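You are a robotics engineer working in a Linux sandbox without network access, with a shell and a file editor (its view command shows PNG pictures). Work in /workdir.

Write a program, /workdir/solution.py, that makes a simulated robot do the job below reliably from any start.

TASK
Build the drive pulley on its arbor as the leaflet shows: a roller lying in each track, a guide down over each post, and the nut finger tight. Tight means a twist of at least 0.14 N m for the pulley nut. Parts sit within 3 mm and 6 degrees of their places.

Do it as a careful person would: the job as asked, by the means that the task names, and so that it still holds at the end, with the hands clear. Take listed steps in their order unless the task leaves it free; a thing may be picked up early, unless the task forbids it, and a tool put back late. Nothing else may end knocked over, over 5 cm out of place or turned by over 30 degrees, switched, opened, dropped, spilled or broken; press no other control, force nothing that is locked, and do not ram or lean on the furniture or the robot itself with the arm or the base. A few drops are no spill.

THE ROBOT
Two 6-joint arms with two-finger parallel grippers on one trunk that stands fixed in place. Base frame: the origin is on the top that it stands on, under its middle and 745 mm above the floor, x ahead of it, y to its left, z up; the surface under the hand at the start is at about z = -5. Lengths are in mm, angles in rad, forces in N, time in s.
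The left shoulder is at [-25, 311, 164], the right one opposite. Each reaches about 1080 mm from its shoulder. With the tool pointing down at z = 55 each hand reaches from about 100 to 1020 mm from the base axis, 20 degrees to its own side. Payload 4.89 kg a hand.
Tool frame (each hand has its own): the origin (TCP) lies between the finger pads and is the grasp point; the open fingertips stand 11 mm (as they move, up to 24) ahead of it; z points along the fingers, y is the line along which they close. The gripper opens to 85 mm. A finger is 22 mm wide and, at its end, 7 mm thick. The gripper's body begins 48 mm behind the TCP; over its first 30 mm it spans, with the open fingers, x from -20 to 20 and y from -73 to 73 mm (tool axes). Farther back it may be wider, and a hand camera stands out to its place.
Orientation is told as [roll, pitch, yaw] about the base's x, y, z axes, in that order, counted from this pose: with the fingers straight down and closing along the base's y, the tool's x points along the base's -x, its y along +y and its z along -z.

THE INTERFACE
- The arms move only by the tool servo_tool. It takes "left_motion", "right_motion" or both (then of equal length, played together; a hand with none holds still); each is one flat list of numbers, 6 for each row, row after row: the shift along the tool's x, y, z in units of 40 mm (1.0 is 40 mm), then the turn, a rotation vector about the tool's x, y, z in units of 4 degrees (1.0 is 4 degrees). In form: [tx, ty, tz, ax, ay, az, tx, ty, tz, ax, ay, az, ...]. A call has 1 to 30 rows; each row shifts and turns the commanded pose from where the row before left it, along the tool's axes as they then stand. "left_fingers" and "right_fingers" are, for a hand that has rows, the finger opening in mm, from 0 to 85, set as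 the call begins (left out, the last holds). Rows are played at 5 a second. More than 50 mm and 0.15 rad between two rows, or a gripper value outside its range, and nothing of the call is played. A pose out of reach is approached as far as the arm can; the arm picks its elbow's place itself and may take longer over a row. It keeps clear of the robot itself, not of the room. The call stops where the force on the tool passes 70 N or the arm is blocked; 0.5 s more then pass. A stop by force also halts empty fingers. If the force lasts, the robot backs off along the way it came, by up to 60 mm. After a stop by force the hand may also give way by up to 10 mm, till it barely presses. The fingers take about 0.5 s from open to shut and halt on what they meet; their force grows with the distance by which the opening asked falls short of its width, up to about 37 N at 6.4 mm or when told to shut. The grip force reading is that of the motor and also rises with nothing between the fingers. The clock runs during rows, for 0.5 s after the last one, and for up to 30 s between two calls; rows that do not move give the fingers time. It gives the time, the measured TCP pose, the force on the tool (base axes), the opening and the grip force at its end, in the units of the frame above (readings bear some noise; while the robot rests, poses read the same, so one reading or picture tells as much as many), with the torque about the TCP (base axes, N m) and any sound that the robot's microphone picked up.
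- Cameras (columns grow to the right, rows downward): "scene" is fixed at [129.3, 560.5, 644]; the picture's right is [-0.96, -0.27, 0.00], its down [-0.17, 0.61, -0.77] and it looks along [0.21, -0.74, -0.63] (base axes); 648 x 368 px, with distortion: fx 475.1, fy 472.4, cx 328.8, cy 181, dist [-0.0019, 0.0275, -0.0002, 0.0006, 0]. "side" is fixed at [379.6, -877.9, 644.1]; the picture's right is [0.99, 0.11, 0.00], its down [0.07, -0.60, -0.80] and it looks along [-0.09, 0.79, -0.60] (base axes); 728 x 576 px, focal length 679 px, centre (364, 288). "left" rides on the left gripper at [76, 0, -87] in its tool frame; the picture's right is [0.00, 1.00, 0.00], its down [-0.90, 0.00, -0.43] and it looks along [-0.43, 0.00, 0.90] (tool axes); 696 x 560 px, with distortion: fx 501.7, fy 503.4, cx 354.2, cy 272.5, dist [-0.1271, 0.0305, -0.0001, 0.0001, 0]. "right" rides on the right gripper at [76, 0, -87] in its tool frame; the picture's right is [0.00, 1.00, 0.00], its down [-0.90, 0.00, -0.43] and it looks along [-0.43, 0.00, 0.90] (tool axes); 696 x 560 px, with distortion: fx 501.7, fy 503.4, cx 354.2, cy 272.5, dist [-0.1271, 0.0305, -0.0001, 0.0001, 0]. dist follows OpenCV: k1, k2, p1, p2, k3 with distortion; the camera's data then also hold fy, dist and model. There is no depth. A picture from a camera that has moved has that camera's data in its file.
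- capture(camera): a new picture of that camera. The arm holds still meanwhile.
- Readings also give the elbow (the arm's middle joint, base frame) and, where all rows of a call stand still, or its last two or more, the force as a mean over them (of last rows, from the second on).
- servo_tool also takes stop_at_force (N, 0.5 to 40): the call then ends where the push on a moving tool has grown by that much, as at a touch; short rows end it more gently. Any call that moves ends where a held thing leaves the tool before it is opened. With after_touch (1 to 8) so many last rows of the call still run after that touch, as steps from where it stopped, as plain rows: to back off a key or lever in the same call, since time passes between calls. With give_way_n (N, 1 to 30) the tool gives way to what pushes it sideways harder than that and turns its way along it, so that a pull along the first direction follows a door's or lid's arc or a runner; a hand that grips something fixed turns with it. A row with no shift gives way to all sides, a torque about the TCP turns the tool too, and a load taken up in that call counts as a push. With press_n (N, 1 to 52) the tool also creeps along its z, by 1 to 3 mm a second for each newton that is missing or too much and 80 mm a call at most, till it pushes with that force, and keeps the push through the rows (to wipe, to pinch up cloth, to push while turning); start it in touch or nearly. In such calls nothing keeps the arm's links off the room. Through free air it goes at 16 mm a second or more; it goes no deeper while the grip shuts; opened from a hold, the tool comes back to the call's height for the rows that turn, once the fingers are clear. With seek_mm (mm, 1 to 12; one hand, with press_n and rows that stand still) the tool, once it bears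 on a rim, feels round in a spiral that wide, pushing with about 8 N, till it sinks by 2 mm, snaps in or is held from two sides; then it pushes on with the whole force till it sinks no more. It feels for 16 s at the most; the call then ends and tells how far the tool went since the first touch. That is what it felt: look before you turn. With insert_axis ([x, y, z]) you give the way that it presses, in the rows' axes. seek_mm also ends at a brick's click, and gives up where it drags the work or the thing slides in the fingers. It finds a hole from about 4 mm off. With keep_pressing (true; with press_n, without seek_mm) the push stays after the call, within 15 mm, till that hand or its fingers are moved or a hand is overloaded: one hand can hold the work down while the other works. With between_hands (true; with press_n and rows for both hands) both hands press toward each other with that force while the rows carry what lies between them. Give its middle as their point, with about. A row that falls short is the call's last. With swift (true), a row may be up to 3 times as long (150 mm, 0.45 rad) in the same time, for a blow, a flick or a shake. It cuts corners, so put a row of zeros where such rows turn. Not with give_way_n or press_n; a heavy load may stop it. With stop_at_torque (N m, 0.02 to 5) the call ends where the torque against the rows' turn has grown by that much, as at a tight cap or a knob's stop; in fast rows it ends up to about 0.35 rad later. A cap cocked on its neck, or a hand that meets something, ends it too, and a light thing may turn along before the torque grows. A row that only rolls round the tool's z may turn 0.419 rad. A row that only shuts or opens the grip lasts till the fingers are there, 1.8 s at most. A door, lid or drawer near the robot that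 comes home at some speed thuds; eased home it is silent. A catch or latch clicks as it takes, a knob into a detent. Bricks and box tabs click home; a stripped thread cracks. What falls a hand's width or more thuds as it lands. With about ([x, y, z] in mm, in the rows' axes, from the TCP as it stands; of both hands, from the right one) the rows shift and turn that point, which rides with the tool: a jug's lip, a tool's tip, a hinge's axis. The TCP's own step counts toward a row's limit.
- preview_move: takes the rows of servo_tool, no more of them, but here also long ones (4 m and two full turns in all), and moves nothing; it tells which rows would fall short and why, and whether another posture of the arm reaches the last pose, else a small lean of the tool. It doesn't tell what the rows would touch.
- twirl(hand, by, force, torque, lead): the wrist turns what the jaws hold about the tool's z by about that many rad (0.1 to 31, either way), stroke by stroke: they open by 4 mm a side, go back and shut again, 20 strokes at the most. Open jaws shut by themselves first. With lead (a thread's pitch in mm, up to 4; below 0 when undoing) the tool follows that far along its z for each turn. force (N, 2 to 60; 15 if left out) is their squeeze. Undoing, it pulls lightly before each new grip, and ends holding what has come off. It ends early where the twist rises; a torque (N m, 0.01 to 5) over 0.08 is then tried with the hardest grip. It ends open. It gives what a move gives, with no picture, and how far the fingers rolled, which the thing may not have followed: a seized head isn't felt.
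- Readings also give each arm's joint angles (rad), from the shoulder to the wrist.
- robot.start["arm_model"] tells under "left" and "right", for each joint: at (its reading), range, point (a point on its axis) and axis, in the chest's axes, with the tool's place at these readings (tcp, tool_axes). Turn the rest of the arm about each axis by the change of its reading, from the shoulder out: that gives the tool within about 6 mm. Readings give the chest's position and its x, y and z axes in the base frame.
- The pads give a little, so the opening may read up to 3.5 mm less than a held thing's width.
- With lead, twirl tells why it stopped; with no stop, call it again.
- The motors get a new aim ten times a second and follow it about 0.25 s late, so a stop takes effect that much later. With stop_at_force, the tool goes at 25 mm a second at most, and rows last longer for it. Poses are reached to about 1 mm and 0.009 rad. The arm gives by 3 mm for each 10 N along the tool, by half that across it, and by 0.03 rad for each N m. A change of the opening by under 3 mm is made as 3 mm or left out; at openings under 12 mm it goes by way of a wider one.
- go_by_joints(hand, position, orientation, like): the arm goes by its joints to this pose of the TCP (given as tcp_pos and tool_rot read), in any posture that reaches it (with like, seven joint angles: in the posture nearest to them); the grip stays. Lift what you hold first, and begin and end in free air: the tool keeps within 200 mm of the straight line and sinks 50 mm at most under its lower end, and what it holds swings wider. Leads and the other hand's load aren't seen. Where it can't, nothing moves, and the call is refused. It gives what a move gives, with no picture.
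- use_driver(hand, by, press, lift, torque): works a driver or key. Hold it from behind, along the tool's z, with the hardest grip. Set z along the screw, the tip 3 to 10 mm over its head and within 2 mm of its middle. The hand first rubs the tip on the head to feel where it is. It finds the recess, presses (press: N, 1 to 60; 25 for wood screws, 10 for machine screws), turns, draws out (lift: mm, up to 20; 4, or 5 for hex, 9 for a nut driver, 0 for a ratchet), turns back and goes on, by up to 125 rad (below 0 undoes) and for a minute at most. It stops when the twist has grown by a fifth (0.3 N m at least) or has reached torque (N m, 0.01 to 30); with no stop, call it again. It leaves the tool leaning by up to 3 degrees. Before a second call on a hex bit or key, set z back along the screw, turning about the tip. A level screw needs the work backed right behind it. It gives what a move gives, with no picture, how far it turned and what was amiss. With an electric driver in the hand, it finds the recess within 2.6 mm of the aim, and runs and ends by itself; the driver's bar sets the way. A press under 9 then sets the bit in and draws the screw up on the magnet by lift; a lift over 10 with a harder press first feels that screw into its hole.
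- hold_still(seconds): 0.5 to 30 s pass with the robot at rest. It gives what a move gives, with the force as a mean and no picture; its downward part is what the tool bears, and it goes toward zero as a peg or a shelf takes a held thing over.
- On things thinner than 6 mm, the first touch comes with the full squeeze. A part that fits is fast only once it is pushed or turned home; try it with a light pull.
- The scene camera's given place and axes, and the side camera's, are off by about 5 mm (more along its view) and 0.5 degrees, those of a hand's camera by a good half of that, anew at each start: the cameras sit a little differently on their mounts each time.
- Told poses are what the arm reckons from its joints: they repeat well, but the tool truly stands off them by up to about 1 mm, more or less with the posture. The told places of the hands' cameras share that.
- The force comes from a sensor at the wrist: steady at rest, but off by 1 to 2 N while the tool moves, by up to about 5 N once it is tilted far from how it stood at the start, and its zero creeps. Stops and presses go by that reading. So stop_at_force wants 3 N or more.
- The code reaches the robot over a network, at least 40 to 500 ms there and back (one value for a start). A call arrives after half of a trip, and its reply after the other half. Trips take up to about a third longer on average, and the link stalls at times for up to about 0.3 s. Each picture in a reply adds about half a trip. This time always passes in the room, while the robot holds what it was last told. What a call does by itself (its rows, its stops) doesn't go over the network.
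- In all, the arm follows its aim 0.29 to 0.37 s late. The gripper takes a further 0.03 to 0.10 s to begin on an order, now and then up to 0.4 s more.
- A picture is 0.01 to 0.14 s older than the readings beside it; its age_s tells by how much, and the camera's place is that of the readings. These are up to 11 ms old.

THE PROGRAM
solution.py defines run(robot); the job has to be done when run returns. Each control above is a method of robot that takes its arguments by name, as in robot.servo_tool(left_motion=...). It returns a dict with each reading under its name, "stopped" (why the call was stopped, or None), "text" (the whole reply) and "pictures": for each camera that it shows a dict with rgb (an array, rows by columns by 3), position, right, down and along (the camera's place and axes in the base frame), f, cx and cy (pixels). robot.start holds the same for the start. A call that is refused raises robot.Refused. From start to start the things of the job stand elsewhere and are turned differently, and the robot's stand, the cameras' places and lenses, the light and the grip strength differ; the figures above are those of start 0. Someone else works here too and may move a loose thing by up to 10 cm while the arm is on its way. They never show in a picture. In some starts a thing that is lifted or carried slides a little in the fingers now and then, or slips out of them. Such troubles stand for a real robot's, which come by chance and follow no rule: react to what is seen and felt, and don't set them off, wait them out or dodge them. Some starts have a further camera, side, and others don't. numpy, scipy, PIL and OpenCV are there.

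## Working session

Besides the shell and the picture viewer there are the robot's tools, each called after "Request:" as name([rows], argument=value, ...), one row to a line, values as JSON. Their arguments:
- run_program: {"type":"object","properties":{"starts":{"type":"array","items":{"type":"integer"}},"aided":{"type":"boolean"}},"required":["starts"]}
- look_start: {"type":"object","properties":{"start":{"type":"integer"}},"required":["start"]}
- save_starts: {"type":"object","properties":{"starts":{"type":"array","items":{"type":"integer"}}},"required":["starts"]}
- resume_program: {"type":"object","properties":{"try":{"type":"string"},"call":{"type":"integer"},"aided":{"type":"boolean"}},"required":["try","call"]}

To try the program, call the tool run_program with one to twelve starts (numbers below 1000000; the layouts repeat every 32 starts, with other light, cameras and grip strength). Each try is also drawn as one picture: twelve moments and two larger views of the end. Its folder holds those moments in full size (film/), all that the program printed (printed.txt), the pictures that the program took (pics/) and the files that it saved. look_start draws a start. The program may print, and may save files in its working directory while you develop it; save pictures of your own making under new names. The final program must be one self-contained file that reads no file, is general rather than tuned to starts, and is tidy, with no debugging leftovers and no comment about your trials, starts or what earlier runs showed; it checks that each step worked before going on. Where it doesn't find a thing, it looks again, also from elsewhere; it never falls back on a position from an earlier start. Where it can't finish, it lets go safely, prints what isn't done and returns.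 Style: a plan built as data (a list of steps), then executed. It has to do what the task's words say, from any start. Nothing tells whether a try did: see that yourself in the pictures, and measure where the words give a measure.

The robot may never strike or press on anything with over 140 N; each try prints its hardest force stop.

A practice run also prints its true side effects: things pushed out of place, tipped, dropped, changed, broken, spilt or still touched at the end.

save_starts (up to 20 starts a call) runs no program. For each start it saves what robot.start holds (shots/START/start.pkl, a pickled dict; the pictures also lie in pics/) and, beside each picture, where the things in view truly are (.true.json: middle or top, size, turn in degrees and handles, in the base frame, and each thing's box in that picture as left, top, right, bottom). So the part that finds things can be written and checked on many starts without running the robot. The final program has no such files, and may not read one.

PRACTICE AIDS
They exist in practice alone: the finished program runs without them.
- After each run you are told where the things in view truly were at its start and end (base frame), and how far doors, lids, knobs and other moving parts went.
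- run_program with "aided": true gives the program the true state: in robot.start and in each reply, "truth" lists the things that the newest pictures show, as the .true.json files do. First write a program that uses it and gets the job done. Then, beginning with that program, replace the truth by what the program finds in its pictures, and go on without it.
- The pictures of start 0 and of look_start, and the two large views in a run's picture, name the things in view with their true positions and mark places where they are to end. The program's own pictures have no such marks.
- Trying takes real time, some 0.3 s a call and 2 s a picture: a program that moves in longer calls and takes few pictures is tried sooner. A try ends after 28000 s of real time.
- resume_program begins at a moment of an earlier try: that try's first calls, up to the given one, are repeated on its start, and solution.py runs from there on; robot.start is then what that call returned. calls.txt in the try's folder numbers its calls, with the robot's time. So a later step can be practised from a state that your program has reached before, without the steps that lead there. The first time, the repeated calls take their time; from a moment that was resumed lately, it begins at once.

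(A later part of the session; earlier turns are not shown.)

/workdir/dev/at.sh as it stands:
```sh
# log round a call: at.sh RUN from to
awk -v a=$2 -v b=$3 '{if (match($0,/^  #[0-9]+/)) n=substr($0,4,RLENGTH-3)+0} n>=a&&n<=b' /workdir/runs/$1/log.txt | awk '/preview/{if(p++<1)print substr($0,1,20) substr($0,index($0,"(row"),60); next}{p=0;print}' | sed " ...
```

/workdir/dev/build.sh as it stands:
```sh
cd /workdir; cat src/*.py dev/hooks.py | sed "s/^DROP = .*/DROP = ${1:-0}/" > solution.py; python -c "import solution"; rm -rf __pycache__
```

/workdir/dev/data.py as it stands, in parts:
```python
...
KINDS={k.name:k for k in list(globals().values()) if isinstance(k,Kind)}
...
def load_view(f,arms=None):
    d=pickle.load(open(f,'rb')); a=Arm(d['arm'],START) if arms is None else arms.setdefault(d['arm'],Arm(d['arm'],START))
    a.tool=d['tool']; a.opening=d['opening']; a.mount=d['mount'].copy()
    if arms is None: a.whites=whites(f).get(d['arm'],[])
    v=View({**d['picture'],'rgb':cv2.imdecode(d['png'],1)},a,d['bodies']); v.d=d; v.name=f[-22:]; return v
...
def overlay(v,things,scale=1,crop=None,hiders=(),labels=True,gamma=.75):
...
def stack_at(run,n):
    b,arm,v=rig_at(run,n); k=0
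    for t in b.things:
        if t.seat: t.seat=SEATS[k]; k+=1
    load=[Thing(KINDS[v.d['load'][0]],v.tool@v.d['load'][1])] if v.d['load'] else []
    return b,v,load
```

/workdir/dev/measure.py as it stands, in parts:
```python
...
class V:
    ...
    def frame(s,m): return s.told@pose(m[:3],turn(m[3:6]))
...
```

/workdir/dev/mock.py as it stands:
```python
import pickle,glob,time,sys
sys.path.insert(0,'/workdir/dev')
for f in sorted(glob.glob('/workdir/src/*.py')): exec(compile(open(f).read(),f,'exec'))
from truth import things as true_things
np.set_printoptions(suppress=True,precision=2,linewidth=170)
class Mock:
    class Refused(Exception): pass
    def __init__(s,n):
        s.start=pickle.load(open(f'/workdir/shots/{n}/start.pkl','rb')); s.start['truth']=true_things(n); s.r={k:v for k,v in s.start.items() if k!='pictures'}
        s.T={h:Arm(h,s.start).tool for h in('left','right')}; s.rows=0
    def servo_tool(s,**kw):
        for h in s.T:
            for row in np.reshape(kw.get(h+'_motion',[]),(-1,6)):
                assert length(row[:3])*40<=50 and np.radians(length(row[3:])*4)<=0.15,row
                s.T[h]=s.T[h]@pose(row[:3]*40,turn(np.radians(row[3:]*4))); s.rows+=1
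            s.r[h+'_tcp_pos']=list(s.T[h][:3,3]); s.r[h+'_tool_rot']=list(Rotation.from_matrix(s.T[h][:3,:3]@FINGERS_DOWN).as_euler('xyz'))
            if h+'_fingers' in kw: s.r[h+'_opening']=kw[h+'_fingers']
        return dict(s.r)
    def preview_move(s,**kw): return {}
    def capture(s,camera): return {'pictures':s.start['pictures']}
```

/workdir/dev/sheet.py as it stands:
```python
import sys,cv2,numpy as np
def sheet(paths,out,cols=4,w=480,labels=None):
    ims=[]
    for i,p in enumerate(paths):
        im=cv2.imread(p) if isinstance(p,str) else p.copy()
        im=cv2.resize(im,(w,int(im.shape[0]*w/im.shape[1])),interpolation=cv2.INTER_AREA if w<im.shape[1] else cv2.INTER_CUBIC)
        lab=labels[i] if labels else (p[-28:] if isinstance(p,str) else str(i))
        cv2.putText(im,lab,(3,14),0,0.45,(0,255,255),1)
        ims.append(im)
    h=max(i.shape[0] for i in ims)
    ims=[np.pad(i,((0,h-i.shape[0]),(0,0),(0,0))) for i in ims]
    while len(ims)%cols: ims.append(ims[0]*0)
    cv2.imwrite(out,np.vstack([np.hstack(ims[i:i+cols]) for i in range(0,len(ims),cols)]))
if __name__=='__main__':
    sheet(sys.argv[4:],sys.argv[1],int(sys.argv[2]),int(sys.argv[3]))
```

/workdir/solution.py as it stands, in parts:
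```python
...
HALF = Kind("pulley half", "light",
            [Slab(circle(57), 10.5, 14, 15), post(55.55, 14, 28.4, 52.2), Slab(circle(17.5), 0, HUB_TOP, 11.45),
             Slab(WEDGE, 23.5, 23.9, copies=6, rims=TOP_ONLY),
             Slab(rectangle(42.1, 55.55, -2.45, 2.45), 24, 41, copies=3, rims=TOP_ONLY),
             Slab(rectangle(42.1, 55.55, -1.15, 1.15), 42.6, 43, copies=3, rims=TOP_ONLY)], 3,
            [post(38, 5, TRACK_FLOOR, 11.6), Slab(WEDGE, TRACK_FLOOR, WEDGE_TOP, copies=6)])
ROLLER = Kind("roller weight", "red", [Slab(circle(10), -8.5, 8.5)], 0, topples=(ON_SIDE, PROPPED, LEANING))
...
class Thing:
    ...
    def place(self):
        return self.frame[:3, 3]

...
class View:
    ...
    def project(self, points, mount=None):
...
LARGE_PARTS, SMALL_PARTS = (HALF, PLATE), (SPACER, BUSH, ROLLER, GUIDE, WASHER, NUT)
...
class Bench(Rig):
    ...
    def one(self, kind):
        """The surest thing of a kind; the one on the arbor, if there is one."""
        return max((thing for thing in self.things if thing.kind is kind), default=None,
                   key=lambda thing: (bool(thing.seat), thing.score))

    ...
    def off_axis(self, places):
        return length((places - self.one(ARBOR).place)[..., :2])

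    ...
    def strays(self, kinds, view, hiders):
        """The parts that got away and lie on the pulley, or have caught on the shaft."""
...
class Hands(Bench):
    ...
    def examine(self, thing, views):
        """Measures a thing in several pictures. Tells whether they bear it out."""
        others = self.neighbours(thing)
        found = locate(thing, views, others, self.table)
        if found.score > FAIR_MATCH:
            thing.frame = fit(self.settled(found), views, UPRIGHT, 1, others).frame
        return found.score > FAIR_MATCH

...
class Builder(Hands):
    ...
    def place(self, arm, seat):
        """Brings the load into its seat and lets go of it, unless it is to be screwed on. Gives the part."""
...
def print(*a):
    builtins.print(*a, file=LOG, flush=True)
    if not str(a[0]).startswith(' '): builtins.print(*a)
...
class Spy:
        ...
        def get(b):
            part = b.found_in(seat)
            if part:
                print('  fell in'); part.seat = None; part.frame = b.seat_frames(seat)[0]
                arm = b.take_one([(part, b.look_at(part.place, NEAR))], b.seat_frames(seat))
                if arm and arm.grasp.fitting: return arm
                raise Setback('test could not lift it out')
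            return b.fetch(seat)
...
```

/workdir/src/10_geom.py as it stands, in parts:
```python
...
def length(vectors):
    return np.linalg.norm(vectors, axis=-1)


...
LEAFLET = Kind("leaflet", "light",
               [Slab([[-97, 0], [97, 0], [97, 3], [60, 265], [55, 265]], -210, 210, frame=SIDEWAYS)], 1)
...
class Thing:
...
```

Request:
resume_program(try="039_start91", call=347, aided=true)

```text
start 91: the program ran to its end; ended at 8080 s after 2677 calls; force stops 0; side effects: none; picture: runs/041_start91/film.png
truly, at the start (base frame, mm): black spacer ring middle [425.0, -251.0, 19.0], turned -91.0 degrees; steel bush middle [124.0, -156.0, 17.0], turned -89.0 degrees; pulley half middle [152.0, 50.0, 21.0], turned -81.0 degrees; ramp plate middle [409.0, 98.0, 6.0], turned -134.0 degrees; pulley washer middle [425.0, -301.0, 19.0], turned -91.0 degrees; roller weight middle [402.0, -449.0, 9.0], turned 110.0 degrees; roller weight middle [231.0, -150.0, 9.0], turned -76.0 degrees; roller weight middle [352.0, -215.0, 17.0], turned 177.0 degrees; roller weight middle [545.0, -106.0, 9.0], turned 153.0 degrees; roller weight middle [262.0, -439.0, 9.0], turned -151.0 degrees; roller weight middle [281.0, -129.0, 9.0], turned -92.0 degrees; nylon guide middle [303.0, -93.0, 8.0], turned 81.0 degrees; nylon guide middle [368.0, -6.0, 8.0], turned -1.0 degrees; nylon guide middle [150.0, -202.0, 8.0], turned -11.0 degrees; pulley nut middle [177.0, -67.0, 6.0], turned 77.0 degrees; leaflet middle [673.0, -57.0, 132.0], turned -91.0 degrees
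truly, at the end (base frame, mm): steel bush middle [370.0, -100.0, 50.0], turned -117.0 degrees; pulley half middle [370.0, -100.0, 54.0], turned -121.0 degrees; ramp plate middle [409.0, 98.0, 6.0], turned -134.0 degrees; pulley washer middle [425.0, -301.0, 19.0], turned -91.0 degrees; roller weight middle [384.0, -125.0, 56.0], turned 29.0 degrees; roller weight middle [342.0, -99.0, 56.0], turned -91.0 degrees; roller weight middle [355.0, -123.0, 55.0], turned 149.0 degrees; roller weight middle [254.0, 107.0, 8.0], turned -119.0 degrees; roller weight middle [384.0, -76.0, 56.0], turned 149.0 degrees; nylon guide middle [314.0, 231.0, 8.0], turned -23.0 degrees; nylon guide middle [435.0, 230.0, 8.0], turned 44.0 degrees; nylon guide middle [150.0, -202.0, 8.0], turned -11.0 degrees; pulley nut middle [177.0, -67.0, 6.0], turned 77.0 degrees
mounted
DROP 0 #184 v42: r29 a332 z26.9 y88 t90
DROP 1 #269 v62: r28 a333 z26.9 y87 t52
DROP 2 #325 v75: r30 a271 z26.9 y89 t46
! #582 v150 fetch: no roller weight was found within reach
DROP 3 #651 v170: r45 a220 z34.9 y88 t98 / r31 a270 z26.9 y92 t51
! #683 v180 take: the fingers met something on their way to the roller weight
! #955 v257 fetch: no roller weight was found within reach
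DROP 4 #1096 v297: r29 a328 z27.9 y94 t48 / r31 a271 z26.9 y89 t50
DROP 5 #1246 v339: r31 a273 z26.9 y90 t50
! #1495 v411 fetch: no roller weight was found within reach
! #1537 v423 take: the fingers missed the roller weight
DROP 6 #1618 v444: r27 a160 z23.9 y89 t2 / r27 a221 z22.9 y88 t179 / r36 a283 z28.9 y124 t65
! #1900 v528 fetch: no roller weight was found within reach
DROP 7 #2045 v569: 
! #2089 v582 place: the held thing left the tool
! #2251 v628 take: the fingers missed the roller weight
! #2454 v685 fetch: no roller weight was found within reach
! #2677 v747 fetch: no roller weight was found within reach
FAIL no roller weight was found within reach
```

```bash
cd /workdir/dev; cat > cp.py <<'E'
# cp.py RUN R PX cols n.. : crops round the pulley with the model's outlines (o suffix) 
from data import *
r=sys.argv[1]; R=float(sys.argv[2]); px=int(sys.argv[3]); ims=[]; L=[]
for n in sys.argv[5:]:
    v=load_view('/workdir/runs/%s/v%03d.pkl'%(r,int(n.rstrip('o')))); th=[Thing(KINDS[k],F,0,f) for k,F,f in v.d['things']]
    c=th[0].place+58*Z; th=[t for t in th if t.kind is not LEAFLET and length(t.place-c)<80]
    ims.append(overlay(v,th if 'o' in n else [],1.5,crop=(c,R,px),hiders=th,labels=False)); L.append(n+' '+v.d['tag'])
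sheet(ims,'/tmp/a.png',int(sys.argv[4]),px,L)
E
./py cp.py 041_start91 62 370 4 43 44 64 65 77 78 79 80
```

```text
(no output)
```

View /tmp/a.png

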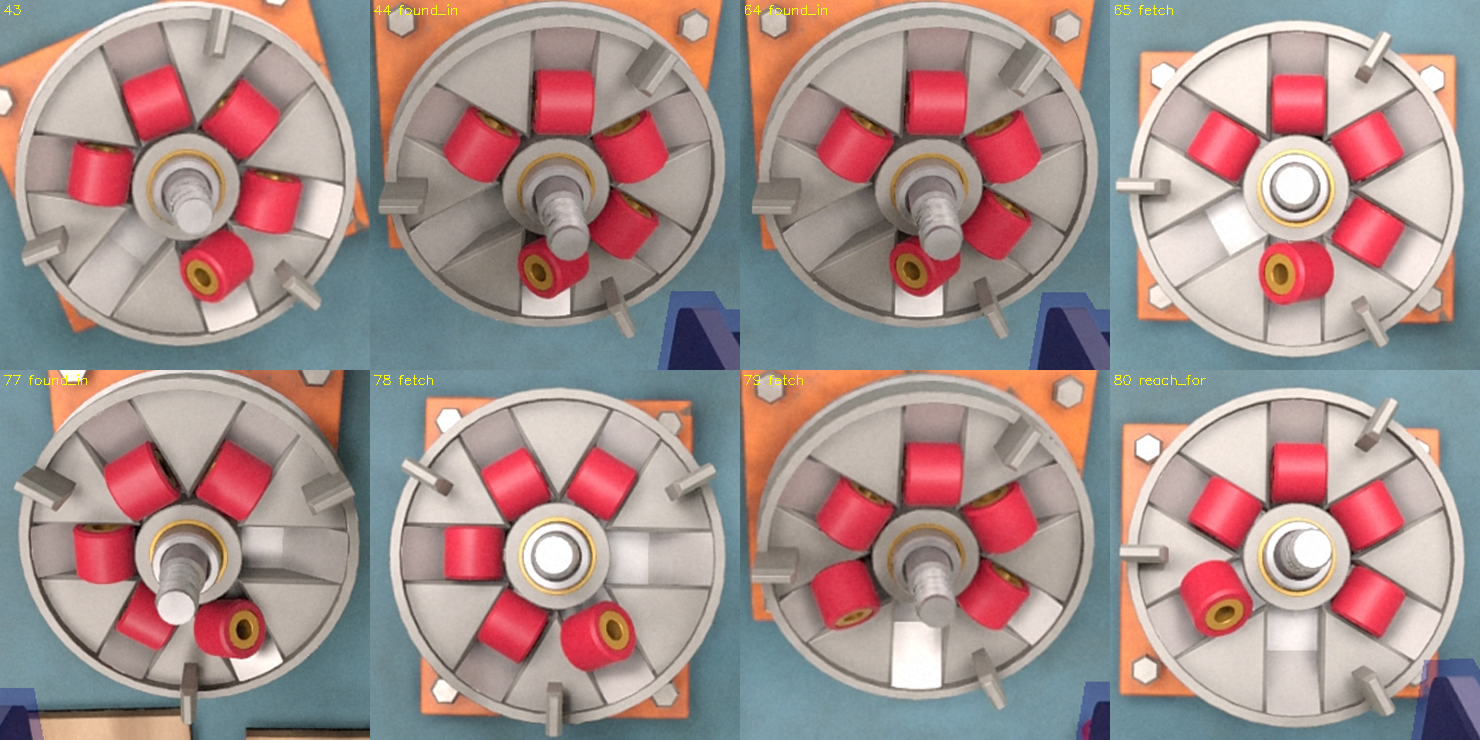

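```bash
cd /workdir/dev; awk '/^  view/{v=$2} /> locate/{u=$0; sub(/.* up /,"",u)} /> reach_for/{if ($0~/\[ ?3[4-9][0-9][.0-9]* +-(9|1[0-3])/ && v>42 && v<200) {s=$0; sub(/.*weight /,"",s); sub(/moved.*foot [0-9.]*/,"",s); sub(/np.float64/,"",s); sub(/array.*/,"",s); n=split(u,a,/[][ ]+/); print "v" v, s, "az" a[n-1]}} /^!|^DROP/{if(v>42&&v<200)print substr($0,1,50)}' ../runs/041_start91/log.txt | sed 's/  */ /g' | tr '\n' ';'; echo; sh at.sh 041_start91 196 215 110 | grep -E "saf|'right': 1|'left': 1"; sh at.sh 041_start91 280 305 110 | grep -E "saf|'right': 1|'left': 1"
```

```text
DROP 0 #184 v42: r29 a332 z26.9 y88 t90;v48 [398.78 -99.6 58.07] m 0.67 ('right', (44.4), 25, az0.73;DROP 1 #269 v62: r28 a333 z26.9 y87 t52;v68 [ 397.31 -100.44 58.48] m 0.62 ('right', (47.4), 25, az0.8;DROP 2 #325 v75: r30 a271 z26.9 y89 t46;v82 [ 382.99 -127.04 58.46] m 0.31 None az0.7;v84 [ 378.83 -127.61 64.58] m 0.44 None az0.86;v88 [ 379.36 -128.31 57. ] m 0.46 None az1.;v91 [ 377.53 -124.18 53.63] m 0.60 None az1.;v100 [ 380.06 -127.4 55.51] m 0.52 None az0.99;v103 [ 379.78 -123.24 60.02] m 0.17 None az0.15;v107 [ 385.48 -128.64 55.55] m 0.34 None az0.94;v110 [ 386.5 -126.47 64.58] m 0.38 None az1.;! #582 v150 fetch: no roller weight was found with;v153 [ 382.47 -122.55 56.72] m 0.70 None az0.64;v157 [ 380.34 -123.73 59.29] m 0.15 None az0.69;v162 [ 380.74 -122.59 59.61] m 0.62 None az0.85;v164 [ 380.97 -123.32 56.09] m 0.52 None az0.85;DROP 3 #651 v170: r45 a220 z34.9 y88 t98 / r31 a27;v175 [ 381.36 -127.44 58.09] m 0.51 None az0.59;v177 [ 380.24 -133.87 68.64] m 0.42 None az0.24;! #683 v180 take: the fingers met something on the;v186 [ 379.8 -134.28 68.56] m 0.43 None az0.26;v192 [ 383.46 -126.52 63.04] m 0.38 None az0.65;v198 [ 384.8 -125.99 45.38] m 0.78 None az0.75;
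  #203 right 10 {'saf': 5.0} [405.2, -90.8, 83.3] F [0.3, -0.5, 2.5] o 25.2  
  #204 right 3 {'right': 13.0} [405.2, -90.8, 83.3] F [0.0, -0.3, 2.9] o 19.0  
  #210 right 12 {'saf': 4.0} [247.8, 98.8, 33.4] F [0.2, 0.6, 0.5] o 19.0  12 : TOUCH 
  #289 right 10 {'saf': 5.0} [407.0, -92.2, 83.0] F [0.8, -0.2, 3.2] o 25.2  
  #290 right 3 {'right': 13.0} [406.9, -92.2, 83.0] F [0.4, -0.2, 3.0] o 19.0  
  #296 right 11 {'saf': 4.0} [504.4, -7.6, 32.0] F [0.4, 1.1, 1.2] o 19.0  11 : TOUCH 
```

```bash
cd /workdir/dev; cat > lo.py <<'E'
# stray roller measurement on the half, against the truth
from data import *
import solution as S, sys
def setup(n,run='041_start91'):
    b,v,_=stack_at(run,n); b.things=[t for t in b.things if t.seat or t.kind is not ROLLER]; b.astray[ROLLER]=0; b.calibrated=list(b.arms)
    h=b.one(HALF); T=[np.array(t['centre']) for t in v.d['truth'] if 'roller w' in t['name']]
    T=[c for c in T if b.off_axis(c)<50 and c[2]-h.place[2]>25.2]
    return b,v,T
def tags(run='041_start91'):
    return {int(l.split()[1]):l.split()[3] for l in open('/workdir/runs/%s/log.txt'%run) if l.startswith('  view')}
if __name__=='__main__':
  G=tags(); out=[]; ok=[0,0,0]
  for n in [n for n in G if G[n]=='fetch' and G.get(n+1)=='reach_for' and n<440][int(sys.argv[1])::2]:
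    b,v,T=setup(n)
    if not T or length(v.project(T[0])-v.centre)>130: continue
    found=b.strays(SMALL_PARTS,v,b.things); v2=load_view('/workdir/runs/041_start91/v%03d.pkl'%(n+1))
    for c in T:
        F=[t for t in found if length((t.place-c)[:2])<13]; ok[0]+=1
        if not F: out.append('%d -'%n); continue
        t=F[0]; e0=length(t.place-c); s0=t.score; r=b.examine(t,[v,v2]); e=length(t.place-c)
        ok[1]+=r and e<1.8; ok[2]+=r and e>=1.8
        out.append('%d %.0f(%.1f)>%s'%(n,e0,s0,'%.1f a%.1f'%(e,abs(t.frame[2,2])) if r else 'x'))
  for k in range(0,len(out),9): print(' | '.join(out[k:k+9]))
  print(ok)
E
sh build.sh; (./py lo.py 0 > /tmp/s0.txt &); time ./py lo.py 1; sleep 10; cat /tmp/s0.txt
```

```text
46 3(0.8)>1.5 a0.7 | 83 8(0.6)>x | 90 9(0.6)>8.6 a1.0 | 101 13(0.6)>5.1 a0.5 | 109 6(0.6)>x | 154 14(0.6)>6.5 a0.5 | 163 4(0.6)>5.0 a0.8 | 176 3(0.6)>4.0 a0.0 | 176 13(0.5)>x
182 4(0.7)>4.0 a0.0 | 182 9(0.7)>7.5 a0.9 | 187 10(0.6)>4.1 a0.0 | 187 9(0.7)>x | 196 4(0.5)>x | 196 2(0.6)>1.6 a0.8 | 201 11(0.5)>x | 201 7(0.7)>3.1 a1.0 | 210 -
210 6(0.7)>6.1 a0.7 | 229 - | 229 5(0.7)>5.0 a0.6 | 263 10(0.4)>5.4 a0.0 | 263 5(0.7)>3.9 a0.7 | 268 5(0.5)>9.0 a0.4 | 268 13(0.5)>x | 276 6(0.3)>x | 276 5(0.6)>6.1 a0.9
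280 5(0.4)>5.1 a0.0 | 280 5(0.5)>3.9 a0.7 | 286 5(0.6)>5.2 a0.7 | 303 12(0.3)>x | 303 12(0.6)>9.3 a0.0 | 307 - | 307 13(0.6)>x | 312 8(0.7)>10.3 a1.0 | 312 8(0.6)>12.9 a1.0
318 4(0.7)>4.3 a0.7 | 318 4(0.7)>4.1 a0.7 | 325 2(0.6)>1.7 a0.7 | 342 2(0.6)>2.2 a0.7 | 347 8(0.6)>13.0 a1.0 | 351 9(0.6)>8.1 a0.9 | 365 5(0.6)>4.1 a0.9 | 415 13(0.6)>x | 421 5(0.6)>4.4 a0.8
429 5(0.6)>3.4 a0.6
[46, np.int64(3), np.int64(29)]
3 7(0.6)>1.1 a0.0 | 66 3(0.5)>1.7 a0.8 | 79 12(0.6)>2.7 a0.4 | 86 8(0.7)>6.5 a0.9 | 98 8(0.6)>5.6 a0.9 | 105 7(0.7)>4.6 a1.0 | 152 4(0.6)>4.4 a0.6 | 161 7(0.7)>4.8 a0.9 | 174 6(0.5)>x
174 3(0.7)>3.1 a0.6 | 178 10(0.7)>4.2 a0.0 | 178 9(0.6)>x | 185 3(0.6)>3.6 a0.0 | 185 13(0.5)>x | 190 11(0.5)>0.6 a0.0 | 190 1(0.7)>4.1 a0.9 | 199 8(0.5)>x | 199 7(0.5)>6.0 a0.7
203 8(0.5)>9.1 a0.2 | 203 10(0.5)>4.9 a1.0 | 220 10(0.6)>4.1 a0.2 | 220 4(0.7)>4.3 a0.7 | 259 - | 259 7(0.6)>4.9 a0.9 | 265 10(0.6)>5.4 a0.1 | 265 8(0.7)>9.7 a1.0 | 270 -
270 7(0.6)>4.6 a1.0 | 278 - | 278 7(0.6)>10.4 a1.0 | 282 10(0.7)>5.3 a0.1 | 282 7(0.7)>9.6 a1.0 | 289 13(0.6)>4.0 a0.4 | 300 6(0.7)>7.8 a1.0 | 300 5(0.6)>4.8 a0.7 | 305 5(0.6)>4.7 a0.5
305 7(0.7)>8.7 a1.0 | 309 4(0.7)>4.6 a0.6 | 309 7(0.7)>10.7 a1.0 | 314 6(0.5)>6.5 a0.9 | 314 14(0.6)>x | 321 1(0.7)>1.7 a0.7 | 321 - | 328 14(0.6)>6.4 a0.2 | 345 14(0.6)>x
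349 14(0.5)>x | 363 6(0.6)>x | 413 4(0.6)>4.4 a0.7 | 417 4(0.6)>4.6 a0.4 | 425 4(0.6)>4.2 a0.6
[50, np.int64(4), np.int64(34)]
real	1m17.286s
user	1m16.274s
sys	0m0.278s
```

```bash
cd /workdir; ls; wc -l src/*.py
```

```text
bak
dev
log.txt
pics
runs
shots
solution.py
src
start0
view
   259 src/10_geom.py
   164 src/20_arm.py
   146 src/30_view.py
    89 src/40_fit.py
   185 src/45_find.py
   271 src/50_rig.py
   190 src/60_bench.py
   331 src/70_hands.py
   330 src/80_job.py
  1965 total
```

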